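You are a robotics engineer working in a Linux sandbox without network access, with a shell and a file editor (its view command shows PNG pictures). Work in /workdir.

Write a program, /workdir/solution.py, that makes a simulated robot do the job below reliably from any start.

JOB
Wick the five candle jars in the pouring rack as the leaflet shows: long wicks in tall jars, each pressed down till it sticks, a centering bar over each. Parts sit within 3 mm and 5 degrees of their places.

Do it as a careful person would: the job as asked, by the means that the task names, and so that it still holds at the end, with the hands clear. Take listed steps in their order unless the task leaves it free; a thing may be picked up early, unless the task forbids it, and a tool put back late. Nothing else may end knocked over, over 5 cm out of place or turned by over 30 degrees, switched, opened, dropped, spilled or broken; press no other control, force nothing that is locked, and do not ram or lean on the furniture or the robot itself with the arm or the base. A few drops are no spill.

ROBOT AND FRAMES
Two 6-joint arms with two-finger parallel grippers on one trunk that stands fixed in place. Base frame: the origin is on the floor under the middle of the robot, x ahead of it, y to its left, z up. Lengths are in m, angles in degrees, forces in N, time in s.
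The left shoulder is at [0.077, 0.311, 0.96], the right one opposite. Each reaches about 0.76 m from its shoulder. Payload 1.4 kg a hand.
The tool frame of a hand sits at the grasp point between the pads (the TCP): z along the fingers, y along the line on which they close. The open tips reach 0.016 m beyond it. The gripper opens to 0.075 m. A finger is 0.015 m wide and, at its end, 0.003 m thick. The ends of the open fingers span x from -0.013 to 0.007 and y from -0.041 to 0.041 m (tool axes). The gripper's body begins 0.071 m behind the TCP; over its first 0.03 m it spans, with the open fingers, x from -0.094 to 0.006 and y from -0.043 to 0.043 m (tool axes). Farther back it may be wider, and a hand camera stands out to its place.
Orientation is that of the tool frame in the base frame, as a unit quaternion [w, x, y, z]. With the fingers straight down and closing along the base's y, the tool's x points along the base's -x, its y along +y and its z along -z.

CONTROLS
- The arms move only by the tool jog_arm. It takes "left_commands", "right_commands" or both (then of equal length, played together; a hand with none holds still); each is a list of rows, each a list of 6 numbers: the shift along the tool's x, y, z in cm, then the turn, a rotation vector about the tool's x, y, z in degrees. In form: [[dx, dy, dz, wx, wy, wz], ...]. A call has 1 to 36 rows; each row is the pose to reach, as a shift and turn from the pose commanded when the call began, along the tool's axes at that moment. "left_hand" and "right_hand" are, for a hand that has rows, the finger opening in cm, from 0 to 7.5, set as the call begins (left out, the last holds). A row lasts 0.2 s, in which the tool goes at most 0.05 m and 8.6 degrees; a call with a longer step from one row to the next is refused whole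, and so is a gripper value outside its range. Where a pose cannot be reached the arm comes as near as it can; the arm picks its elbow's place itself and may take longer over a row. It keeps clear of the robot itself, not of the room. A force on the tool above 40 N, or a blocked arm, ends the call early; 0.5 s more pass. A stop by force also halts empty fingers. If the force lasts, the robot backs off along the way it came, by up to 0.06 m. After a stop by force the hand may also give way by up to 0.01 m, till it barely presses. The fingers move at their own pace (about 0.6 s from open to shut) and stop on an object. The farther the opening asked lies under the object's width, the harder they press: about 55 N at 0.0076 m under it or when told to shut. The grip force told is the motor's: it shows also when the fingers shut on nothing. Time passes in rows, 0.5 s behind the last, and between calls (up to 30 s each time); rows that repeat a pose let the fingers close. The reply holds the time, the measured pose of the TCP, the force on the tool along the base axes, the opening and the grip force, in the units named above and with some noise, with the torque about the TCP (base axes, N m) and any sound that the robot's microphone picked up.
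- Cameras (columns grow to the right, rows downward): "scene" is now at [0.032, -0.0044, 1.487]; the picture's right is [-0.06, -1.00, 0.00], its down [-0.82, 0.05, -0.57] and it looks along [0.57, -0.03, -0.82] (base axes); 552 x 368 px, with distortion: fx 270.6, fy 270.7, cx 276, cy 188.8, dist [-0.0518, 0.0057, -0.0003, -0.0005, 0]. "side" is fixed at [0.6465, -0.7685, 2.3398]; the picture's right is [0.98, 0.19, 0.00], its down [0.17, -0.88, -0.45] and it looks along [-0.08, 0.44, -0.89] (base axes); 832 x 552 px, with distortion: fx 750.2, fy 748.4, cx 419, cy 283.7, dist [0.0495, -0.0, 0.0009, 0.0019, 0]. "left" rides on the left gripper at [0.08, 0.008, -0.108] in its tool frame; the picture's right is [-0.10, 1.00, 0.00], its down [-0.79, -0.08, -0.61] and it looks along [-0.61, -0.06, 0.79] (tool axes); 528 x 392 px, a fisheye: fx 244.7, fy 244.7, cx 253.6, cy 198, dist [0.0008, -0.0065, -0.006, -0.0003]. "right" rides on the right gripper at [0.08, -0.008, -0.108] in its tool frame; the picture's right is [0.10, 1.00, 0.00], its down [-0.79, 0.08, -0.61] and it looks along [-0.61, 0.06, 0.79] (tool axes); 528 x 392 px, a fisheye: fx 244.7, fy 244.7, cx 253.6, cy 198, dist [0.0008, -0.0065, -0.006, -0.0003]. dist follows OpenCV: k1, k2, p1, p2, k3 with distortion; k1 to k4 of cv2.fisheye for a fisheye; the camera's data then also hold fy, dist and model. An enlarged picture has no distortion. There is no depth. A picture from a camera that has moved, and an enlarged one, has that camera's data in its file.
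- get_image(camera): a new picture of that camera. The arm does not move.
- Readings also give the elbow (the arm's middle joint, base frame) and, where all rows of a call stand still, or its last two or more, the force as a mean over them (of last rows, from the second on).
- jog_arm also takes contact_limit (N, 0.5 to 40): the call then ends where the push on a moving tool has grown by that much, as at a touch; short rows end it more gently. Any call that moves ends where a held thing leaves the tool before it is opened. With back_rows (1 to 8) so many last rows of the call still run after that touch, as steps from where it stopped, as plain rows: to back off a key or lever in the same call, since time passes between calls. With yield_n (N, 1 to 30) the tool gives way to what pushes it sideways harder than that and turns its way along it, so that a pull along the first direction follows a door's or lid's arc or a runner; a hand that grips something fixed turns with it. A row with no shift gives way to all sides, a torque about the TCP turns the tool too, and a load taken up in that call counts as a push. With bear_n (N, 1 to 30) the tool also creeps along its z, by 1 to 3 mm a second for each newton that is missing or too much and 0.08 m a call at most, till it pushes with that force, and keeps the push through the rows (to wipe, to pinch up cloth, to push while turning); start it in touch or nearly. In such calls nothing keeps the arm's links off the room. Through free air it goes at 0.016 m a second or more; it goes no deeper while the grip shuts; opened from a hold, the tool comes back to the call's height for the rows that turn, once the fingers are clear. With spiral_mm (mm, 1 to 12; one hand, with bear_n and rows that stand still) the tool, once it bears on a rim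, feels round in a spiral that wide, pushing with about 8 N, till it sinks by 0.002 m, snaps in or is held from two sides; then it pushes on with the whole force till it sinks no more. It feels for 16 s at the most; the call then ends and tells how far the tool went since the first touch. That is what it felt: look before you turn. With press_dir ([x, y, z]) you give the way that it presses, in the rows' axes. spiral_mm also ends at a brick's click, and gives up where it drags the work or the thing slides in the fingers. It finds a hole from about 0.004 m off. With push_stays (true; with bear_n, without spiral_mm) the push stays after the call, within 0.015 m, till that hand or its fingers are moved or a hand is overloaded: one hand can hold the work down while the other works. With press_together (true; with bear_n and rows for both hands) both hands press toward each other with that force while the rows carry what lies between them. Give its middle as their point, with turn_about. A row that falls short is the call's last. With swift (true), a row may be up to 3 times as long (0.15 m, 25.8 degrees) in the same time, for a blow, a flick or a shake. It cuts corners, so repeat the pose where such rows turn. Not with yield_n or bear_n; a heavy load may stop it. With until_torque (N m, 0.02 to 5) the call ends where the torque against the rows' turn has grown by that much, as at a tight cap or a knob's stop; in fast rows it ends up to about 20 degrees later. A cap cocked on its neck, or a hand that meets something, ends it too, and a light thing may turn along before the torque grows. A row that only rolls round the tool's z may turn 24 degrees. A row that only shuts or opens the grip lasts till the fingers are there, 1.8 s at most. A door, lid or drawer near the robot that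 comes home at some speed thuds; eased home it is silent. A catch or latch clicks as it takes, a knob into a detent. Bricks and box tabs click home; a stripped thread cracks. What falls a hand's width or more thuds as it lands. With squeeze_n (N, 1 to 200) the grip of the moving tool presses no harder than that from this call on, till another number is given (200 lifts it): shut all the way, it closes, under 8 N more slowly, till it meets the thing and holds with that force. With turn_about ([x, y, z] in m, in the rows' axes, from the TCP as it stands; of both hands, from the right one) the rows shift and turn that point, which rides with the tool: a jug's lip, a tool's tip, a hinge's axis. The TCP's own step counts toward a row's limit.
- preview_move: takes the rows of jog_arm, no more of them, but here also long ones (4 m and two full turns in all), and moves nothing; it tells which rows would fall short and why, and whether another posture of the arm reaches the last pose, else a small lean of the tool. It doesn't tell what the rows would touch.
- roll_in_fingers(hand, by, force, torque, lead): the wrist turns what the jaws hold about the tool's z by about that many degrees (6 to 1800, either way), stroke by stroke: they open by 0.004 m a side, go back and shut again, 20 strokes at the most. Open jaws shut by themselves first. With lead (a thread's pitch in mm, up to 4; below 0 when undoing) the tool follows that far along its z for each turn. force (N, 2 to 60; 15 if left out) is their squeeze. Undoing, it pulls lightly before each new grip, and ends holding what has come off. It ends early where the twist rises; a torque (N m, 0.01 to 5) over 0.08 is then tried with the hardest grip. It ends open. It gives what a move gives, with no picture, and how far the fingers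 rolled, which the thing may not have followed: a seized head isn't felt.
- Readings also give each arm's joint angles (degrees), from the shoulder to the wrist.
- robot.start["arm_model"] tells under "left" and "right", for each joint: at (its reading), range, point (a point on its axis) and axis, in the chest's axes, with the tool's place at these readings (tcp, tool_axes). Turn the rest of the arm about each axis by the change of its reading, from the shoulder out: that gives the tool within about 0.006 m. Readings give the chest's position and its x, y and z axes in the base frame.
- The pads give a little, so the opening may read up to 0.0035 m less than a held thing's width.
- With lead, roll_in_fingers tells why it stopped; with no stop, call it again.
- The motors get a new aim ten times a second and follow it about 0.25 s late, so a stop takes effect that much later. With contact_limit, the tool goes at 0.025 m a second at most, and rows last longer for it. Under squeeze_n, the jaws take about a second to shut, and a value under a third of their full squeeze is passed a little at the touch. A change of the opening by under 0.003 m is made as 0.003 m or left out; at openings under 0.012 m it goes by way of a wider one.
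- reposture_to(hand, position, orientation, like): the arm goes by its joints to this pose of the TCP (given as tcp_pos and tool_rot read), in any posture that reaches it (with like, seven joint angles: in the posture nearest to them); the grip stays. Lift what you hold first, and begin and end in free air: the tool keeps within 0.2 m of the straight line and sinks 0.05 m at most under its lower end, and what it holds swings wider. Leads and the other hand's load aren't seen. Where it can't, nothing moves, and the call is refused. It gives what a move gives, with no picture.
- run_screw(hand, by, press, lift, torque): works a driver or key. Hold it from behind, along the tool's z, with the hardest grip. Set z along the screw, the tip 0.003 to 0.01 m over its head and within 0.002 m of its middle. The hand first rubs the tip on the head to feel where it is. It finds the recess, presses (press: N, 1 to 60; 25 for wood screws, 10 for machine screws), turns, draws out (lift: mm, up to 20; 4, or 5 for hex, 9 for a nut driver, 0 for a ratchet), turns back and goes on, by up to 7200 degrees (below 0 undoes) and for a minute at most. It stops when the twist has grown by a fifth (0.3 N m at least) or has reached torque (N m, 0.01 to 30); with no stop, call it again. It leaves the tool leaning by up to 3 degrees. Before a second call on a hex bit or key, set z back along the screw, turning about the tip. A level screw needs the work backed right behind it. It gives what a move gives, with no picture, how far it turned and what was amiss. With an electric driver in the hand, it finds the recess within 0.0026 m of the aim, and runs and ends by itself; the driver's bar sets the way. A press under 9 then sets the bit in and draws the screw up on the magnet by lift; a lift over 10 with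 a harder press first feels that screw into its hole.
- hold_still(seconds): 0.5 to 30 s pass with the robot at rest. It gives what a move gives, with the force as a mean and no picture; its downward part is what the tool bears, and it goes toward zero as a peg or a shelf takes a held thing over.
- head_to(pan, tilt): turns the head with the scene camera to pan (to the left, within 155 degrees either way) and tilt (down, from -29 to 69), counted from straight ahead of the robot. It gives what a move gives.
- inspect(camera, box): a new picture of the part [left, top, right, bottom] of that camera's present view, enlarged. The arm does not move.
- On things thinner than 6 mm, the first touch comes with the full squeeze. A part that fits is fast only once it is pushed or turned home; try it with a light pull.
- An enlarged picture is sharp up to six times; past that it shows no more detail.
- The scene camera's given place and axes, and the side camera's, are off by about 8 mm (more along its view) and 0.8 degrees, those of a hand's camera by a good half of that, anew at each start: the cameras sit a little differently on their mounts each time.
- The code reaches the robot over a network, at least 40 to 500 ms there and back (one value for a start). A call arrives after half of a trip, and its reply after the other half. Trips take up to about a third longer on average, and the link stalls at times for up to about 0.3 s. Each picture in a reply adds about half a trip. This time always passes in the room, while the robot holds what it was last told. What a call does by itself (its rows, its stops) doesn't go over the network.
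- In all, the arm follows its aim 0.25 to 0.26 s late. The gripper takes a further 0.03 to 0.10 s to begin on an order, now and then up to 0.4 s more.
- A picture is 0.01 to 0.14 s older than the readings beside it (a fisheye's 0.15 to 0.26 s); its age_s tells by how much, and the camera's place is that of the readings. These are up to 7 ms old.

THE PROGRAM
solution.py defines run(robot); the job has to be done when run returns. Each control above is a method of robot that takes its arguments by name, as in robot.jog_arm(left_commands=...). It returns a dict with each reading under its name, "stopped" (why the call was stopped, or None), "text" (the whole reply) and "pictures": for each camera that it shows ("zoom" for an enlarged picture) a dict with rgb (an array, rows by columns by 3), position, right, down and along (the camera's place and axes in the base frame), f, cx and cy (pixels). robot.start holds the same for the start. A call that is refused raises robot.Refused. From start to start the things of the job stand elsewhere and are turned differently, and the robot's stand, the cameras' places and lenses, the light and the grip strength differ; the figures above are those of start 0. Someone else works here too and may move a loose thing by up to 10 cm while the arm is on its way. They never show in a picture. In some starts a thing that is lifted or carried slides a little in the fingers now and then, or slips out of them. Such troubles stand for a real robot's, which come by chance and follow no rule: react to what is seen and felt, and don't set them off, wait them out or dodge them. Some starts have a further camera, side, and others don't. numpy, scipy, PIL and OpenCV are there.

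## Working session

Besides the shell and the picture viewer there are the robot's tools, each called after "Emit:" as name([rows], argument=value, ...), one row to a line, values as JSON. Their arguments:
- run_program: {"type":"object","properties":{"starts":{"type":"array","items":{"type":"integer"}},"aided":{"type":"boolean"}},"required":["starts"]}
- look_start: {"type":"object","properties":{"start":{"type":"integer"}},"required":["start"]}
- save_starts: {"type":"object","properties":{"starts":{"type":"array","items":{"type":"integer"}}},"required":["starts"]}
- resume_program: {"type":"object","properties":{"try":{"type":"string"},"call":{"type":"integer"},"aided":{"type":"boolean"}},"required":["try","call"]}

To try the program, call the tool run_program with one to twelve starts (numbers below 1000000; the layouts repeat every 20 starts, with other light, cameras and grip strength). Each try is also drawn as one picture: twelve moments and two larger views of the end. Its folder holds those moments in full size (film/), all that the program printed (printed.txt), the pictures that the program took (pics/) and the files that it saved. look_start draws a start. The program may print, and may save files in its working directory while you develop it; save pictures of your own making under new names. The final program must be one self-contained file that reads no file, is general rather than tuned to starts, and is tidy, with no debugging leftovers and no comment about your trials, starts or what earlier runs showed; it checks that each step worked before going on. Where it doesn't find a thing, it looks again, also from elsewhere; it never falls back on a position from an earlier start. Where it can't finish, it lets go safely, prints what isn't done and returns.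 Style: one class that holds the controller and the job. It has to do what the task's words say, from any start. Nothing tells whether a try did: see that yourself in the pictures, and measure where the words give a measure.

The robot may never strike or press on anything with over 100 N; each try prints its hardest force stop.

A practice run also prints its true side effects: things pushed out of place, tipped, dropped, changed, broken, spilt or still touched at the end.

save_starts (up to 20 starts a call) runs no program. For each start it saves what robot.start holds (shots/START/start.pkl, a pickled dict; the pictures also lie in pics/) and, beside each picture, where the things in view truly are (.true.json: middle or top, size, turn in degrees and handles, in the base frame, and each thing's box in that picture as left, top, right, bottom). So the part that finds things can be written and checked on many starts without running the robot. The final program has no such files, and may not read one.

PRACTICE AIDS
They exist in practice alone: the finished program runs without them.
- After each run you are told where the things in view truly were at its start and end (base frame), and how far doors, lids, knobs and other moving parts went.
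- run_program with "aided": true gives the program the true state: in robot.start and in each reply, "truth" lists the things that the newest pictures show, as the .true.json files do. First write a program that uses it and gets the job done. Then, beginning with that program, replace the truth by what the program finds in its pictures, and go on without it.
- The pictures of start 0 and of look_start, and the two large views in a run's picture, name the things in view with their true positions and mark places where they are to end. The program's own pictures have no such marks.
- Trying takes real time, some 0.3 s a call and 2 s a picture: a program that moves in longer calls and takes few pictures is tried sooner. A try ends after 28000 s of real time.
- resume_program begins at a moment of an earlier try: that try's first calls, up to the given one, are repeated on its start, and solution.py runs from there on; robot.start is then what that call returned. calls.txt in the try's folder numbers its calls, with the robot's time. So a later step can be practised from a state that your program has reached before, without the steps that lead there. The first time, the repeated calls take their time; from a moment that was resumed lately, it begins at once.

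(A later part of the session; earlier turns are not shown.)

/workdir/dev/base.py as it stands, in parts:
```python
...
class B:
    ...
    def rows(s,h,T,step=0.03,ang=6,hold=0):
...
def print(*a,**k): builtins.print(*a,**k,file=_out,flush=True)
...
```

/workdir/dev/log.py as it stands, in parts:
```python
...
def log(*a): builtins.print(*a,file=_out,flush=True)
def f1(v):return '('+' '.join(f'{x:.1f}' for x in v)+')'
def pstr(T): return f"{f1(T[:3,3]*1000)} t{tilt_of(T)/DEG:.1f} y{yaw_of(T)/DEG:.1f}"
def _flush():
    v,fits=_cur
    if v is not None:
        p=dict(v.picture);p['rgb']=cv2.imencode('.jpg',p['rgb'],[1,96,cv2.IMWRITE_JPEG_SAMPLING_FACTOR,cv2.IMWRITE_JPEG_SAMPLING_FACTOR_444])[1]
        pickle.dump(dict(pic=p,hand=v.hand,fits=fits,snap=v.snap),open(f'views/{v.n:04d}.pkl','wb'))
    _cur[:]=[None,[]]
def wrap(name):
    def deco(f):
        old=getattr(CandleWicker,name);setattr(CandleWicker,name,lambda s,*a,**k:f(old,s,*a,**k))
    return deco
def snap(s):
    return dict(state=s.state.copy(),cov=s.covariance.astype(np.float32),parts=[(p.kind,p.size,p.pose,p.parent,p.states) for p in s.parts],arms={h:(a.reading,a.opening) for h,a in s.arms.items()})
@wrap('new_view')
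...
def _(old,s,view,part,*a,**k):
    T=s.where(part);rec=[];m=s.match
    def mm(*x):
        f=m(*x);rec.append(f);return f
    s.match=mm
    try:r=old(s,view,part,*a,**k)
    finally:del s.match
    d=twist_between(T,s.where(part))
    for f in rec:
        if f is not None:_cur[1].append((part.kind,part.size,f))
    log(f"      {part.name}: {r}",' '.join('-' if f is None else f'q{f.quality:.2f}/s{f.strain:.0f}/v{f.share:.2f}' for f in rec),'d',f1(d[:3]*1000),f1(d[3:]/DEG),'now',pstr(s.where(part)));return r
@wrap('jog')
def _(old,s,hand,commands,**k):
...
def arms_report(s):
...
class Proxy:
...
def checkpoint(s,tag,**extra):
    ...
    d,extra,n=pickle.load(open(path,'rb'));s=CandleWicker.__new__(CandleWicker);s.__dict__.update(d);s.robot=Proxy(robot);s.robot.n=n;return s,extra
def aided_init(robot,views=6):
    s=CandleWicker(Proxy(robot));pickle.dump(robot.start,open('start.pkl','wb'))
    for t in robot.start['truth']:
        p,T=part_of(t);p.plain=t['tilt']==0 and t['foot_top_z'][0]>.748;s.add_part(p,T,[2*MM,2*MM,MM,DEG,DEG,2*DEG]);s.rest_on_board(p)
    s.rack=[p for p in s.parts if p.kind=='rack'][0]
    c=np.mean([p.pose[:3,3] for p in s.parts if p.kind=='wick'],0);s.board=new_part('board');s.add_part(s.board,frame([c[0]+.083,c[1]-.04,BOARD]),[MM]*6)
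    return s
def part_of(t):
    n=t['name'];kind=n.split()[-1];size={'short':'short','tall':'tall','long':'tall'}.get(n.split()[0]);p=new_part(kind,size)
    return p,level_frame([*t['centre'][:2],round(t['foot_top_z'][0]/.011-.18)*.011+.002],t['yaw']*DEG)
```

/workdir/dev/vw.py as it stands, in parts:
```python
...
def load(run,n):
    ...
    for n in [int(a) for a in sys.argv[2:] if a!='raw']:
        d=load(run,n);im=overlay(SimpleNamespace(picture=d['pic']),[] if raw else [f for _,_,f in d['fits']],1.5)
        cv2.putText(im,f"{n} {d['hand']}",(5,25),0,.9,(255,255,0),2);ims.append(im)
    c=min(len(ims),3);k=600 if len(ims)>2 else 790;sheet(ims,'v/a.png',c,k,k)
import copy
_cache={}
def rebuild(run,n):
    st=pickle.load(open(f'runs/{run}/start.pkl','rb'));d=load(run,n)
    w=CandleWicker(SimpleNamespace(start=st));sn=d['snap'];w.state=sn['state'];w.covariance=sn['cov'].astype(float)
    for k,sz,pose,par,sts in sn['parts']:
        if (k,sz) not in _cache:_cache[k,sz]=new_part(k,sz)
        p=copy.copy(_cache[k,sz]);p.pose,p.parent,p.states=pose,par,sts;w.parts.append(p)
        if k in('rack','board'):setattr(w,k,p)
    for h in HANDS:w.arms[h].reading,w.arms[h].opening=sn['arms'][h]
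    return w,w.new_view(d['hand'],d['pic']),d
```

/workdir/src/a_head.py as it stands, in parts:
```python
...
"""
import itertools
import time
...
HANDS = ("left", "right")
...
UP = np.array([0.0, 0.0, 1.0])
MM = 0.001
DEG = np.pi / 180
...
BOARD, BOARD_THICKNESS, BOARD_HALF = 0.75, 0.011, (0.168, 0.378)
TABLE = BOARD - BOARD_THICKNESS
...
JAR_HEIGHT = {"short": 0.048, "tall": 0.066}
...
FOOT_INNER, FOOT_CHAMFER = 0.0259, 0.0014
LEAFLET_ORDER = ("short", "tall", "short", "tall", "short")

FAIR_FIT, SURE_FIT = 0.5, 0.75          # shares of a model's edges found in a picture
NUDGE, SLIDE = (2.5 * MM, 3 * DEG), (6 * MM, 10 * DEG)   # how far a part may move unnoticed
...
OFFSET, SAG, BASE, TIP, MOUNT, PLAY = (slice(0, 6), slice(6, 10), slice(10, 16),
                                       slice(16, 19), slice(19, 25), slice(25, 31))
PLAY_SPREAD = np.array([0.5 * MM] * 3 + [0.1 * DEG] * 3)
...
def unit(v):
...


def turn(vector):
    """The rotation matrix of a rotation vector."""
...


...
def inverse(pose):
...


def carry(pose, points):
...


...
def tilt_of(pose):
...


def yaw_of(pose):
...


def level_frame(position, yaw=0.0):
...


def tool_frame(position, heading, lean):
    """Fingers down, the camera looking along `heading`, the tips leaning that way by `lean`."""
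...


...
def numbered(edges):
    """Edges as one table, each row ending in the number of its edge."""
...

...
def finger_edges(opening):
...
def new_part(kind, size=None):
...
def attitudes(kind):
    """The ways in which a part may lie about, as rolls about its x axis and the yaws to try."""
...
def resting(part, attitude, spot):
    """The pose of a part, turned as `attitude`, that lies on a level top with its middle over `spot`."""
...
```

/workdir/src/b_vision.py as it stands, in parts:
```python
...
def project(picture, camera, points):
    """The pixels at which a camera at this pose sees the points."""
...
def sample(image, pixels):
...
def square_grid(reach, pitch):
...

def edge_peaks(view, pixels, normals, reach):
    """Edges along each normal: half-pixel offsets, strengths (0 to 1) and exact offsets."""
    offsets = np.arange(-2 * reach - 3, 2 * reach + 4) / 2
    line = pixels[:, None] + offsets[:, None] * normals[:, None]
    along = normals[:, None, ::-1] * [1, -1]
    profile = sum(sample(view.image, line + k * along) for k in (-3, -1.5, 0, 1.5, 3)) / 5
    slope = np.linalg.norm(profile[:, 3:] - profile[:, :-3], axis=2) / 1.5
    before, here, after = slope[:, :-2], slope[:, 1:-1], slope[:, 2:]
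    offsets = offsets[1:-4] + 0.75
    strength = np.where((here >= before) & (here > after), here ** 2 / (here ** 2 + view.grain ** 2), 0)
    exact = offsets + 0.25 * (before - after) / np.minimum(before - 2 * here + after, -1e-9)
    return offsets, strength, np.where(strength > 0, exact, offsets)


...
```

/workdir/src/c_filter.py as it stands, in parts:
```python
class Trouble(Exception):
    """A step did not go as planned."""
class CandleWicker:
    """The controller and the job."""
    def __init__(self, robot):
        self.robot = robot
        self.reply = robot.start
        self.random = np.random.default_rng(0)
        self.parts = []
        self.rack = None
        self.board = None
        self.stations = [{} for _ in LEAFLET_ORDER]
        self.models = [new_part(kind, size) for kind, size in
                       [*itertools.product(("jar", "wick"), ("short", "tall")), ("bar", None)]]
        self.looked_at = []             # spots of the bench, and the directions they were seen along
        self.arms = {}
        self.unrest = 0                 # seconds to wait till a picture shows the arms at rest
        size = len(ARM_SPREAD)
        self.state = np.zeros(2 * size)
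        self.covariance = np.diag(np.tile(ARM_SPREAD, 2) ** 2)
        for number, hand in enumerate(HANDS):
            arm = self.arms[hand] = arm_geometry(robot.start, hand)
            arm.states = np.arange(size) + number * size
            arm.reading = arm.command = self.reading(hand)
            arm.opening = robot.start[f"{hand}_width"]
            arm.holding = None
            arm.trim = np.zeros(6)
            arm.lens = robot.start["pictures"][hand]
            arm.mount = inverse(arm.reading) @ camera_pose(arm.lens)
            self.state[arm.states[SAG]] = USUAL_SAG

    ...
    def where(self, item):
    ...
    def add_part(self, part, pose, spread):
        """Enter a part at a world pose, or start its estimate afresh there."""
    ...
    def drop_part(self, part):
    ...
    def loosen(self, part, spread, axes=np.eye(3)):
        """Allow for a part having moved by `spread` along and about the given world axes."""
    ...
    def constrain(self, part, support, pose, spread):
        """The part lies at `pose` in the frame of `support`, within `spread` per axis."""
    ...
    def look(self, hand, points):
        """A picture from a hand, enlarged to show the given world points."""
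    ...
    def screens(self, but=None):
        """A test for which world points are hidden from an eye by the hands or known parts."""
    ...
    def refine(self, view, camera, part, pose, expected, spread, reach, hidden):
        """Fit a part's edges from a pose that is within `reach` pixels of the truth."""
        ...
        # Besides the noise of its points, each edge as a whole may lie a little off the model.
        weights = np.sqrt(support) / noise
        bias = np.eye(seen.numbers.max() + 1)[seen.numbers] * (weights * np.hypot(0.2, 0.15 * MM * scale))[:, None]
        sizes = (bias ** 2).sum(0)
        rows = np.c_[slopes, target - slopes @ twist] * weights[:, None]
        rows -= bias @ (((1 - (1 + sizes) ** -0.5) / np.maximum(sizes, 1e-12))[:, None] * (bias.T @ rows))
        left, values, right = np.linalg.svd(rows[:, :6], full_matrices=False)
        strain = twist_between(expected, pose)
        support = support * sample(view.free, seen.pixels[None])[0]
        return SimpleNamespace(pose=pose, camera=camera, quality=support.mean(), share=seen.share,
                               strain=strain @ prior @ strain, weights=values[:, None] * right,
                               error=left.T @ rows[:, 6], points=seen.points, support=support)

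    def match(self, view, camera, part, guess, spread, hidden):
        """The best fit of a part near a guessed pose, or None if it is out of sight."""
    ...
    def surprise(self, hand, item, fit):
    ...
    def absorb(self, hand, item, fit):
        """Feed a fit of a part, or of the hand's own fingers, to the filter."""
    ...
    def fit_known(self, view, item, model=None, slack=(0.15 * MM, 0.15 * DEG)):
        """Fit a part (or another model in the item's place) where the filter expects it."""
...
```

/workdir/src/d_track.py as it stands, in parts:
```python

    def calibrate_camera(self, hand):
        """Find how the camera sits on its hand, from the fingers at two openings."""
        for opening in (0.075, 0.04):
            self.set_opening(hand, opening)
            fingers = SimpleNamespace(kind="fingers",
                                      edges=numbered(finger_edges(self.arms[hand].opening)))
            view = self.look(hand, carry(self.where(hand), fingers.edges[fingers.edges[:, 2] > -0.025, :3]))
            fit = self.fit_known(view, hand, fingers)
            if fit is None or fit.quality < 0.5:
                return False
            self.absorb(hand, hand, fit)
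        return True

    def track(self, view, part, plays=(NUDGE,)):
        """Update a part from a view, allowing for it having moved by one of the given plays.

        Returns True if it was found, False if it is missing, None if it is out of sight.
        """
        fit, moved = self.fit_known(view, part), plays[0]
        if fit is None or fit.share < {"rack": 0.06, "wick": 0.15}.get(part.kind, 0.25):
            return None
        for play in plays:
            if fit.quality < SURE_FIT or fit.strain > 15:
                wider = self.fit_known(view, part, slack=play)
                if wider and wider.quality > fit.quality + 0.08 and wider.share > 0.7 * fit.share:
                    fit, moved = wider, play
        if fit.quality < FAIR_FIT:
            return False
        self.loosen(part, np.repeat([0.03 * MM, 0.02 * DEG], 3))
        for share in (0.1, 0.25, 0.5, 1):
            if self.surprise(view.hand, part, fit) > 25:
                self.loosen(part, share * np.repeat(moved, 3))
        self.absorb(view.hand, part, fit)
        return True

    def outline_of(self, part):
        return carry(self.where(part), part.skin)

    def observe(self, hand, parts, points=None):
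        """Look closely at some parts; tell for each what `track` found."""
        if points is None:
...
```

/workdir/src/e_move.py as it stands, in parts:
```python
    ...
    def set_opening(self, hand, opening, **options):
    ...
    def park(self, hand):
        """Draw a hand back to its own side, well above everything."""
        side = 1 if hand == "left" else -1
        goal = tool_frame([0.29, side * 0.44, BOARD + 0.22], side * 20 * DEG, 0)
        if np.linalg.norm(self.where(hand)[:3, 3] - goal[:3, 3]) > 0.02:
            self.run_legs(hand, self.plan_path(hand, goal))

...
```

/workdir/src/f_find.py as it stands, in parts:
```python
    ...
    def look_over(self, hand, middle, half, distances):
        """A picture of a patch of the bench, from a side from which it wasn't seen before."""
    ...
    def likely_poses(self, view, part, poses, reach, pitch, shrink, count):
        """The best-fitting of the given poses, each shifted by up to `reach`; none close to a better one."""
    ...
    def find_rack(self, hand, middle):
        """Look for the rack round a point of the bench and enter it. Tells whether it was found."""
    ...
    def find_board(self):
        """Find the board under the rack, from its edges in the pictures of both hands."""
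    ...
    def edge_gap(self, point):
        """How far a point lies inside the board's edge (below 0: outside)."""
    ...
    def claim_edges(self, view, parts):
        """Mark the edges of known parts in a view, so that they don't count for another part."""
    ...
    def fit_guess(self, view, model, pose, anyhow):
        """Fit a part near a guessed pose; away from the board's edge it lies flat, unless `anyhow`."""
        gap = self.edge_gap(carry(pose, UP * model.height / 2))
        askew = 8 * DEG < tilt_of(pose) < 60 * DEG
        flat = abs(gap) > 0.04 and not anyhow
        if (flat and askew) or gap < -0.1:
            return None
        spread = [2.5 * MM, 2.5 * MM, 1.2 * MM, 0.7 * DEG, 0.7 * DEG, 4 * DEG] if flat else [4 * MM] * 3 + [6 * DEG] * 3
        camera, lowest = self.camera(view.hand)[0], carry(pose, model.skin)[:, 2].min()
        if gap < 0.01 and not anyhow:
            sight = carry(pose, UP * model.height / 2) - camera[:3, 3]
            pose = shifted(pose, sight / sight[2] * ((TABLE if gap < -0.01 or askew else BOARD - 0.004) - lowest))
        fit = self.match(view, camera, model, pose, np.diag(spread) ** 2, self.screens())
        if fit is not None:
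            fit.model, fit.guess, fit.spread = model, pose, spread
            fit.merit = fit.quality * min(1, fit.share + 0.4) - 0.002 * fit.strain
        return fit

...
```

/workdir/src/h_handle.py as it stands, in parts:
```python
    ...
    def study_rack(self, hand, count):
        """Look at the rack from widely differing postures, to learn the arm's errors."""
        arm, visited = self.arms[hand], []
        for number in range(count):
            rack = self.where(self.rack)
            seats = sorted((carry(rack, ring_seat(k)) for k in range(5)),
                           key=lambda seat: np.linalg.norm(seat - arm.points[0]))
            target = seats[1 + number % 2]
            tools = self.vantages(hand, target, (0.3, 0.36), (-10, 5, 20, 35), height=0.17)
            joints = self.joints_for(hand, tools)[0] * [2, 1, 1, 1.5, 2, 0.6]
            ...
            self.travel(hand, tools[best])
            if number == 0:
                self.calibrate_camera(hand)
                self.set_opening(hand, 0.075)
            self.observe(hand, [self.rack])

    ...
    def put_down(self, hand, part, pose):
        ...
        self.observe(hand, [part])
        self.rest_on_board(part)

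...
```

```bash
cd /workdir && export OMP_NUM_THREADS=1 && python3 - <<'E'
def sub(p,a,b,n=1):
    s=open(p).read();assert s.count(a)>=1,(p,a);s=s.replace(a,b) if n==0 else s.replace(a,b,n);open(p,'w').write(s)
p='src/c_filter.py'
sub(p,'''        support = support * sample(view.free, seen.pixels[None])[0]
''','')
sub(p,"error=left.T @ rows[:, 6], points=seen.points, support=support)","error=left.T @ rows[:, 6], points=seen.points, support=support, part=part,\n                               expected=expected, spread=spread)")
p='src/f_find.py'
s=open(p).read()
a=s.index("        fit = self.match(view, camera, model, pose, np.diag(spread)")
s=s[:a]+'''        return self.match(view, camera, model, pose, np.diag(spread) ** 2, self.screens())

    def guesses(self, view, kind, middle, anyhow):
        """Fits of parts of a kind that may lie in a view of the bench round `middle`."""
        fits = []
        for model, (roll, yaws) in itertools.product(self.models[kind], attitudes(kind)):
            poses = [resting(model, turn(UP * yaw * DEG) @ turn([roll * DEG, 0, 0]), middle + [*shift, 0])
                     for yaw in yaws for shift in square_grid(0.11, 0.11)]
            fits += [self.fit_guess(view, model, pose, anyhow)
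                     for pose, _ in self.likely_poses(view, model, poses, 0.055, 0.002, 3, 4 if roll else 7)]
        return list(filter(None, fits))

    def find_parts(self, view, kinds, middle, anyhow):
        """Enter the new parts that a view shows, each after a closer look."""
        hand, camera = view.hand, self.camera(view.hand)[0]
        self.claim_edges(view, self.in_view())
        fits = sum((self.guesses(view, kind, middle, anyhow) for kind in kinds), [])
        for _ in range(12):
            fits = sorted((fit for fit in fits if merit(view, fit) > 0.45), key=lambda fit: -merit(view, fit))
            if not fits:
                break
            sights = unit(np.array([carry(fit.pose, UP * fit.part.height / 2) for fit in fits]) - camera[:3, 3])
            same = np.linalg.norm(sights - sights[0], axis=1) < 3 * DEG
            rivals, fits = list(itertools.compress(fits, same))[:8], list(itertools.compress(fits, ~same))
            close = self.look(hand, np.vstack([carry(fit.pose, fit.part.skin) for fit in rivals]))
            self.claim_edges(close, self.in_view())
            rivals = [self.refine(close, self.camera(hand)[0], fit.part, fit.pose, fit.expected, fit.spread, 6,
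                                  self.screens()) for fit in rivals]
            best = max(filter(None, rivals), key=lambda fit: merit(close, fit), default=None)
            if best is not None and merit(close, best) > 0.6:
                self.claim_edges(view, [self.enter(hand, best, merit(close, best))])

    def enter(self, hand, fit, belief):
        """Enter a newly found part, in place of the nearest lost one of its kind."""
        part = copy.copy(fit.part)
        part.belief = belief
        ghosts = [ghost for ghost in self.parts if ghost.lost and ghost.kind == part.kind]
        if ghosts:
            ghost = min(ghosts, key=lambda ghost: np.linalg.norm((self.where(ghost) - fit.pose)[:3, 3]))
            part.states = ghost.states
            self.drop_part(ghost)
        self.add_part(part, fit.pose, 2 * np.sqrt(np.diag(fit.spread)))
        self.absorb(hand, part, fit)
        self.rest_on_bench(part)
        if part.round:
            level = inverse(part.pose)[:2, 2]
            part.pose = part.pose @ level_frame((0, 0, 0), np.arctan2(level[1], level[0]))
        return part

    def in_view(self):
        """The things whose places are known."""
        return [part for part in self.parts if not part.lost]

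    def lacking(self):
        """The kinds of which fewer parts are known than the job takes."""
        return [kind for kind in KINDS if sum(part.kind == kind for part in self.in_view()) < len(LEAFLET_ORDER)]

    def tiles(self):
        """The middles of patches that cover the board and its surroundings, right side first."""
        spots = [(-1, -1), (-1, -3), (1, -3), (1, -1), (1, 1), (1, 3), (-1, 3), (-1, 1)]
        return list(carry(self.where(self.board), [(0.115 * x, 0.11 * y, 0) for x, y in spots]))

    def search_patch(self, middle, kinds, anyhow):
        for hand in HANDS[::1 if middle[1] > self.where(self.board)[1, 3] else -1]:
            view = self.look_over(hand, middle, (0.15, 0.15), (0.36, 0.42))
            if view is not None:
                self.review(view)
                self.find_parts(view, kinds or self.lacking(), middle, anyhow)
                return

    def review(self, view):
        """Check on the known things that a view shows."""
        for part in self.in_view():
            if part is not self.board and part.parent not in HANDS and self.track(view, part) is False:
                if self.observe(view.hand, [part], wide=True)[0] is False:
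                    self.lose(part)

    def lose(self, part):
        """A part is not where it was. Till it is found again, its old place is still avoided."""
        part.lost = True

    def survey(self):
        """Find the rack, learn the arms' errors on it, and find the board and the parts."""
        for hand in HANDS:
            self.calibrate_camera(hand)
        self.park("left")
        spots = itertools.product(((0.52, 0), (0.48, -0.1), (0.48, 0.1)), HANDS[::-1])
        if not any(self.find_rack(hand, np.array([*spot, BOARD])) for spot, hand in spots):
            raise Trouble("the rack was not found")
        for hand in HANDS[::-1]:
            self.study_rack(hand, 6)
        if not any(self.find_board() for _ in range(3)):
            raise Trouble("the board was not found")
        for middle in self.tiles():
            self.search_patch(middle, KINDS, False)
'''
open(p,'w').write(s)
sub('src/c_filter.py','''        self.models = [new_part(kind, size) for kind, size in
                       [*itertools.product(("jar", "wick"), ("short", "tall")), ("bar", None)]]
''','''        self.models = {kind: [new_part(kind, size) for size in ((None,) if kind == "bar" else JAR_HEIGHT)]
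                       for kind in KINDS}
''')
sub('src/a_head.py','LEAFLET_ORDER =','KINDS = ("jar", "wick", "bar")          # in the order of the leaflet\'s steps\nLEAFLET_ORDER =')
sub('src/a_head.py','import itertools','import copy\nimport itertools')
sub('src/b_vision.py','def edge_peaks(','''def merit(view, fit):
    """How much speaks for a fit: its share of edges that are found and not claimed by another part."""
    free = sample(view.free, project(view.picture, fit.camera, fit.points)[None])[0]
    return (fit.support * free).mean() * min(1, fit.share + 0.4) - 0.002 * fit.strain


def edge_peaks(''')
open('src/d_track.py','w').write('''
    def calibrate_camera(self, hand):
        """Find how the camera sits on its hand, from the fingers at two openings."""
        for opening in (0.04, 0.075):
            self.set_opening(hand, opening)
            fingers = SimpleNamespace(kind="fingers",
                                      edges=numbered(finger_edges(self.arms[hand].opening)))
            view = self.look(hand, carry(self.where(hand), fingers.edges[fingers.edges[:, 2] > -0.025, :3]))
            fit = self.fit_known(view, hand, fingers)
            if fit is None or fit.quality < FAIR_FIT:
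                return False
            self.absorb(hand, hand, fit)
        return True

    def track(self, view, part, wide=False):
        """Update a part from a view; with `wide`, allow for it having slid or tipped.

        Returns True if it was found, False if it is missing, None if it is out of sight.
        """
        fit, moved = self.fit_known(view, part), part.play
        if fit is None or fit.share < {"rack": 0.06, "wick": 0.15}.get(part.kind, 0.25):
            return None
        for slack, play in [(NUDGE, part.play)] + [(SLIDE, SLIDE)] * wide:
            if fit.quality < (SURE_FIT if slack is NUDGE else 0.65) or fit.strain > 15:
                wider = self.fit_known(view, part, slack=slack)
                if wider and wider.quality > fit.quality + 0.08 and wider.share > 0.7 * fit.share:
                    fit, moved = wider, play
        if fit.quality < FAIR_FIT:
            return False
        self.loosen(part, np.repeat([0.03 * MM, 0.02 * DEG], 3))
        states = self.arms[view.hand].states[PLAY]
        for share in (0.1, 0.25, 0.5, 1, 2):
            if self.surprise(view.hand, part, fit) > 25:
                self.loosen(part, share * np.repeat(moved, 3))
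                self.covariance[states, states] += (2 * share * PLAY_SPREAD) ** 2 * (part.parent != view.hand)
        self.absorb(view.hand, part, fit)
        return True

    def outline_of(self, part):
        return carry(self.where(part), part.skin)

    def observe(self, hand, parts, points=None, wide=False):
        """Look closely at some parts; tell for each what `track` found."""
        if points is None:
            points = np.vstack([self.outline_of(part) for part in parts])
        view = self.look(hand, points)
        return [self.track(view, part, wide) for part in parts]

    def rest_on_bench(self, part):
        """If a part stands level at about the height of the board or table, it stands on it."""
        pose = self.where(part)
        gap = self.edge_gap(pose[:3, 3])
        top = BOARD if gap > 0 else TABLE
        if tilt_of(pose) < (2 if abs(gap) < 0.03 else 4) * DEG and abs(pose[2, 3] - top) < 4 * MM:
            self.constrain(part, None, level_frame([*pose[:2, 3], top], yaw_of(pose)),
                           [1, 1, (0.3 if gap > 0 else 0.8) * MM, 0.15 * DEG, 0.15 * DEG, 10])
''')
sub('src/h_handle.py','''            if number == 0:
                self.calibrate_camera(hand)
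                self.set_opening(hand, 0.075)
''','')
sub('src/h_handle.py','rest_on_board','rest_on_bench')
sub('src/e_move.py',"tool_frame([0.29, side * 0.44, BOARD + 0.22], side * 20 * DEG, 0)","tool_frame([0.29, side * 0.44, BOARD + 0.22], side * 20 * DEG, 0)")
E
python3 - <<'E'
p='/workdir/dev/log.py';s=open(p).read()
s=s.replace("parts=[(p.kind,p.size,p.pose,p.parent,p.states) for p in s.parts]","parts=[(p.kind,p.size,p.pose,(p.parent if p.parent is None or isinstance(p.parent,str) else [i for i,q in enumerate(s.parts) if q is p.parent][0]),p.states,p.lost,p.play) for p in s.parts]")
s=s.replace("pickle.dump(dict(pic=p,hand=v.hand,fits=fits,snap=v.snap)","pickle.dump(dict(pic=p,hand=v.hand,fits=fits,snap=v.snap,note=getattr(v,'note',None))")
s=s.replace("if f is not None:_cur[1].append((part.kind,part.size,f))","if f is not None and view is _cur[0]:_cur[1].append((part.kind,part.size,slim(f)))")
s=s.replace("def wrap(name):","def slim(f):return SimpleNamespace(pose=f.pose,camera=f.camera,points=f.points.astype(np.float32),support=f.support.astype(np.float32),quality=f.quality)\ndef wrap(name):")
s=s.replace("""    log(f"      {part.name}: {r}\"""","""    if r is not None or part.parent is not None:log(f"      {part.name}: {r}\"""")
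s=s.replace(",'now',pstr(s.where(part)));return r",",'now',pstr(s.where(part)))\n    return r")
a=s.index("def aided_init");b=s.index("def part_of")
s=s[:a]+'''@wrap('look_over')
def _(old,s,hand,middle,*a):
    v=old(s,hand,middle,*a);log('  look_over',hand,f1(middle*1000),'none' if v is None else '')
    if v is not None:v.note=middle
    return v
@wrap('enter')
def _(old,s,hand,fit,belief):
    p=old(s,hand,fit,belief);log('    ENTER',p.name,f'{belief:.2f}',pstr(s.where(p)));_cur[1].append((p.kind,p.size,slim(fit)));return p
@wrap('find_rack')
def _(old,s,*a):
    r=old(s,*a);log('    FIND_RACK',r,r and pstr(s.where(s.rack)),f'[{time.time()-_t0:.0f}s]');return r
@wrap('find_board')
def _(old,s,*a):
    r=old(s,*a);log('    FIND_BOARD',r,getattr(s,'board_score',0),r and pstr(s.where(s.board)),f'[{time.time()-_t0:.0f}s]');return r
@wrap('absorb')
def _(old,s,hand,item,fit):
    if isinstance(item,str):log('    fingers',f'q{fit.quality:.2f}');_cur[1].append(('fingers',None,slim(fit)))
    return old(s,hand,item,fit)
'''+s[b:]
open(p,'w').write(s)
p='/workdir/dev/vw.py';s=open(p).read()
a=s.index("    for k,sz,pose,par,sts in sn");b=s.index("    for h in HANDS:w.arms")
s=s[:a]+'''    for k,sz,pose,par,sts,*x in sn['parts']:
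        if (k,sz) not in _cache:_cache[k,sz]=new_part(k,sz)
        p=copy.copy(_cache[k,sz]);p.pose,p.parent,p.states=pose,par,sts;w.parts.append(p)
        if x:p.lost,p.play=x
        if k in('rack','board'):setattr(w,k,p)
    for p in w.parts:
        if isinstance(p.parent,int):p.parent=w.parts[p.parent]
'''+s[b:]
s=s.replace("w=CandleWicker(SimpleNamespace(start=st));sn","w=blank(run);sn").replace("st=pickle.load(open(f'runs/{run}/start.pkl','rb'));d=load(run,n)","d=load(run,n)")
s=s.replace("def rebuild(","""def blank(run):
    if run not in _cache:_cache[run]=CandleWicker(SimpleNamespace(start=pickle.load(open(f'runs/{run}/start.pkl','rb'))))
    w=copy.copy(_cache[run]);w.parts=[];w.arms={h:copy.copy(a) for h,a in w.arms.items()};w.stations=[{} for _ in range(5)];w.looked_at=[];return w
def rebuild(""")
open(p,'w').write(s)
E
cat > dev/h4.py <<'E'
def run(robot):
    s=CandleWicker(Proxy(robot));pickle.dump(robot.start,open('start.pkl','wb'))
    try:s.survey()
    except Exception: log(traceback.format_exc())
    _flush();arms_report(s)
    for p in s.parts:log(p.name,pstr(s.where(p)))
    checkpoint(s,'survey')
E
bash dev/mk.sh dev/log.py dev/h4.py
cat > dev/t10.py <<'E'
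from vw import *
run='011_start11'
for n in (3,4,5,6,7,8,9+2):
    w,v,d=rebuild(run,n);T0=w.where(w.rack);w.parts=[];w.rack=None
    w.look_over=lambda *a:v;t0=time.time()
    lp=w.likely_poses
    def f(*a):
        r=lp(*a);print([(round(float(sc),2),(p[:3,3]*1000).round(),round(yaw_of(p)/DEG)) for p,sc in r[:3]]);return r
    w.likely_poses=f
    print(n,w.find_rack(v.hand,np.array([.52,0,.75])),w.rack and w.where(w.rack)[:3,3],T0[:3,3],time.time()-t0)
E
python3 dev/t10.py
```

```text
no attr press_wick 1650
[(0.61, array([510., 105., 750.]), 84), (0.56, array([ 475., -130.,  750.]), 81), (0.56, array([500.,  25., 750.]), 84)]
3 True [0.48 0.02 0.75] [0.49 0.02 0.75] 9.37949538230896
[(0.65, array([485.,  30., 750.]), 81), (0.63, array([495., 105., 750.]), 81), (0.55, array([ 450., -125.,  750.]), 81)]
4 True [0.49 0.03 0.75] [0.49 0.02 0.75] 7.202954292297363
[(0.72, array([480., -65., 750.]), 81), (0.69, array([490.,  15., 750.]), 81), (0.69, array([480., -65., 730.]), 81)]
5 True [0.49 0.02 0.75] [0.49 0.02 0.75] 8.80664610862732
[(0.65, array([490.,  20., 750.]), 81), (0.59, array([475., -60., 750.]), 81), (0.56, array([505.,  20., 730.]), 84)]
6 True [0.49 0.02 0.75] [0.49 0.02 0.75] 9.200184345245361
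[(0.75, array([490.,  20., 750.]), 81), (0.72, array([ 465., -135.,  750.]), 81), (0.66, array([ 470., -140.,  730.]), 81)]
7 True [0.49 0.02 0.75] [0.49 0.02 0.75] 8.35178542137146
[(0.7, array([500.,  95., 750.]), 81), (0.68, array([490.,  20., 750.]), 81), (0.6, array([490.,  75., 770.]), 81)]
8 True [0.49 0.02 0.75] [0.49 0.02 0.75] 9.598333358764648
[(0.64, array([510.,  90., 770.]), 78), (0.57, array([495.,  15., 770.]), 81), (0.55, array([470., -60., 770.]), 81)]
11 True [0.48 0.02 0.75] [0.49 0.02 0.75] 9.429375886917114
```

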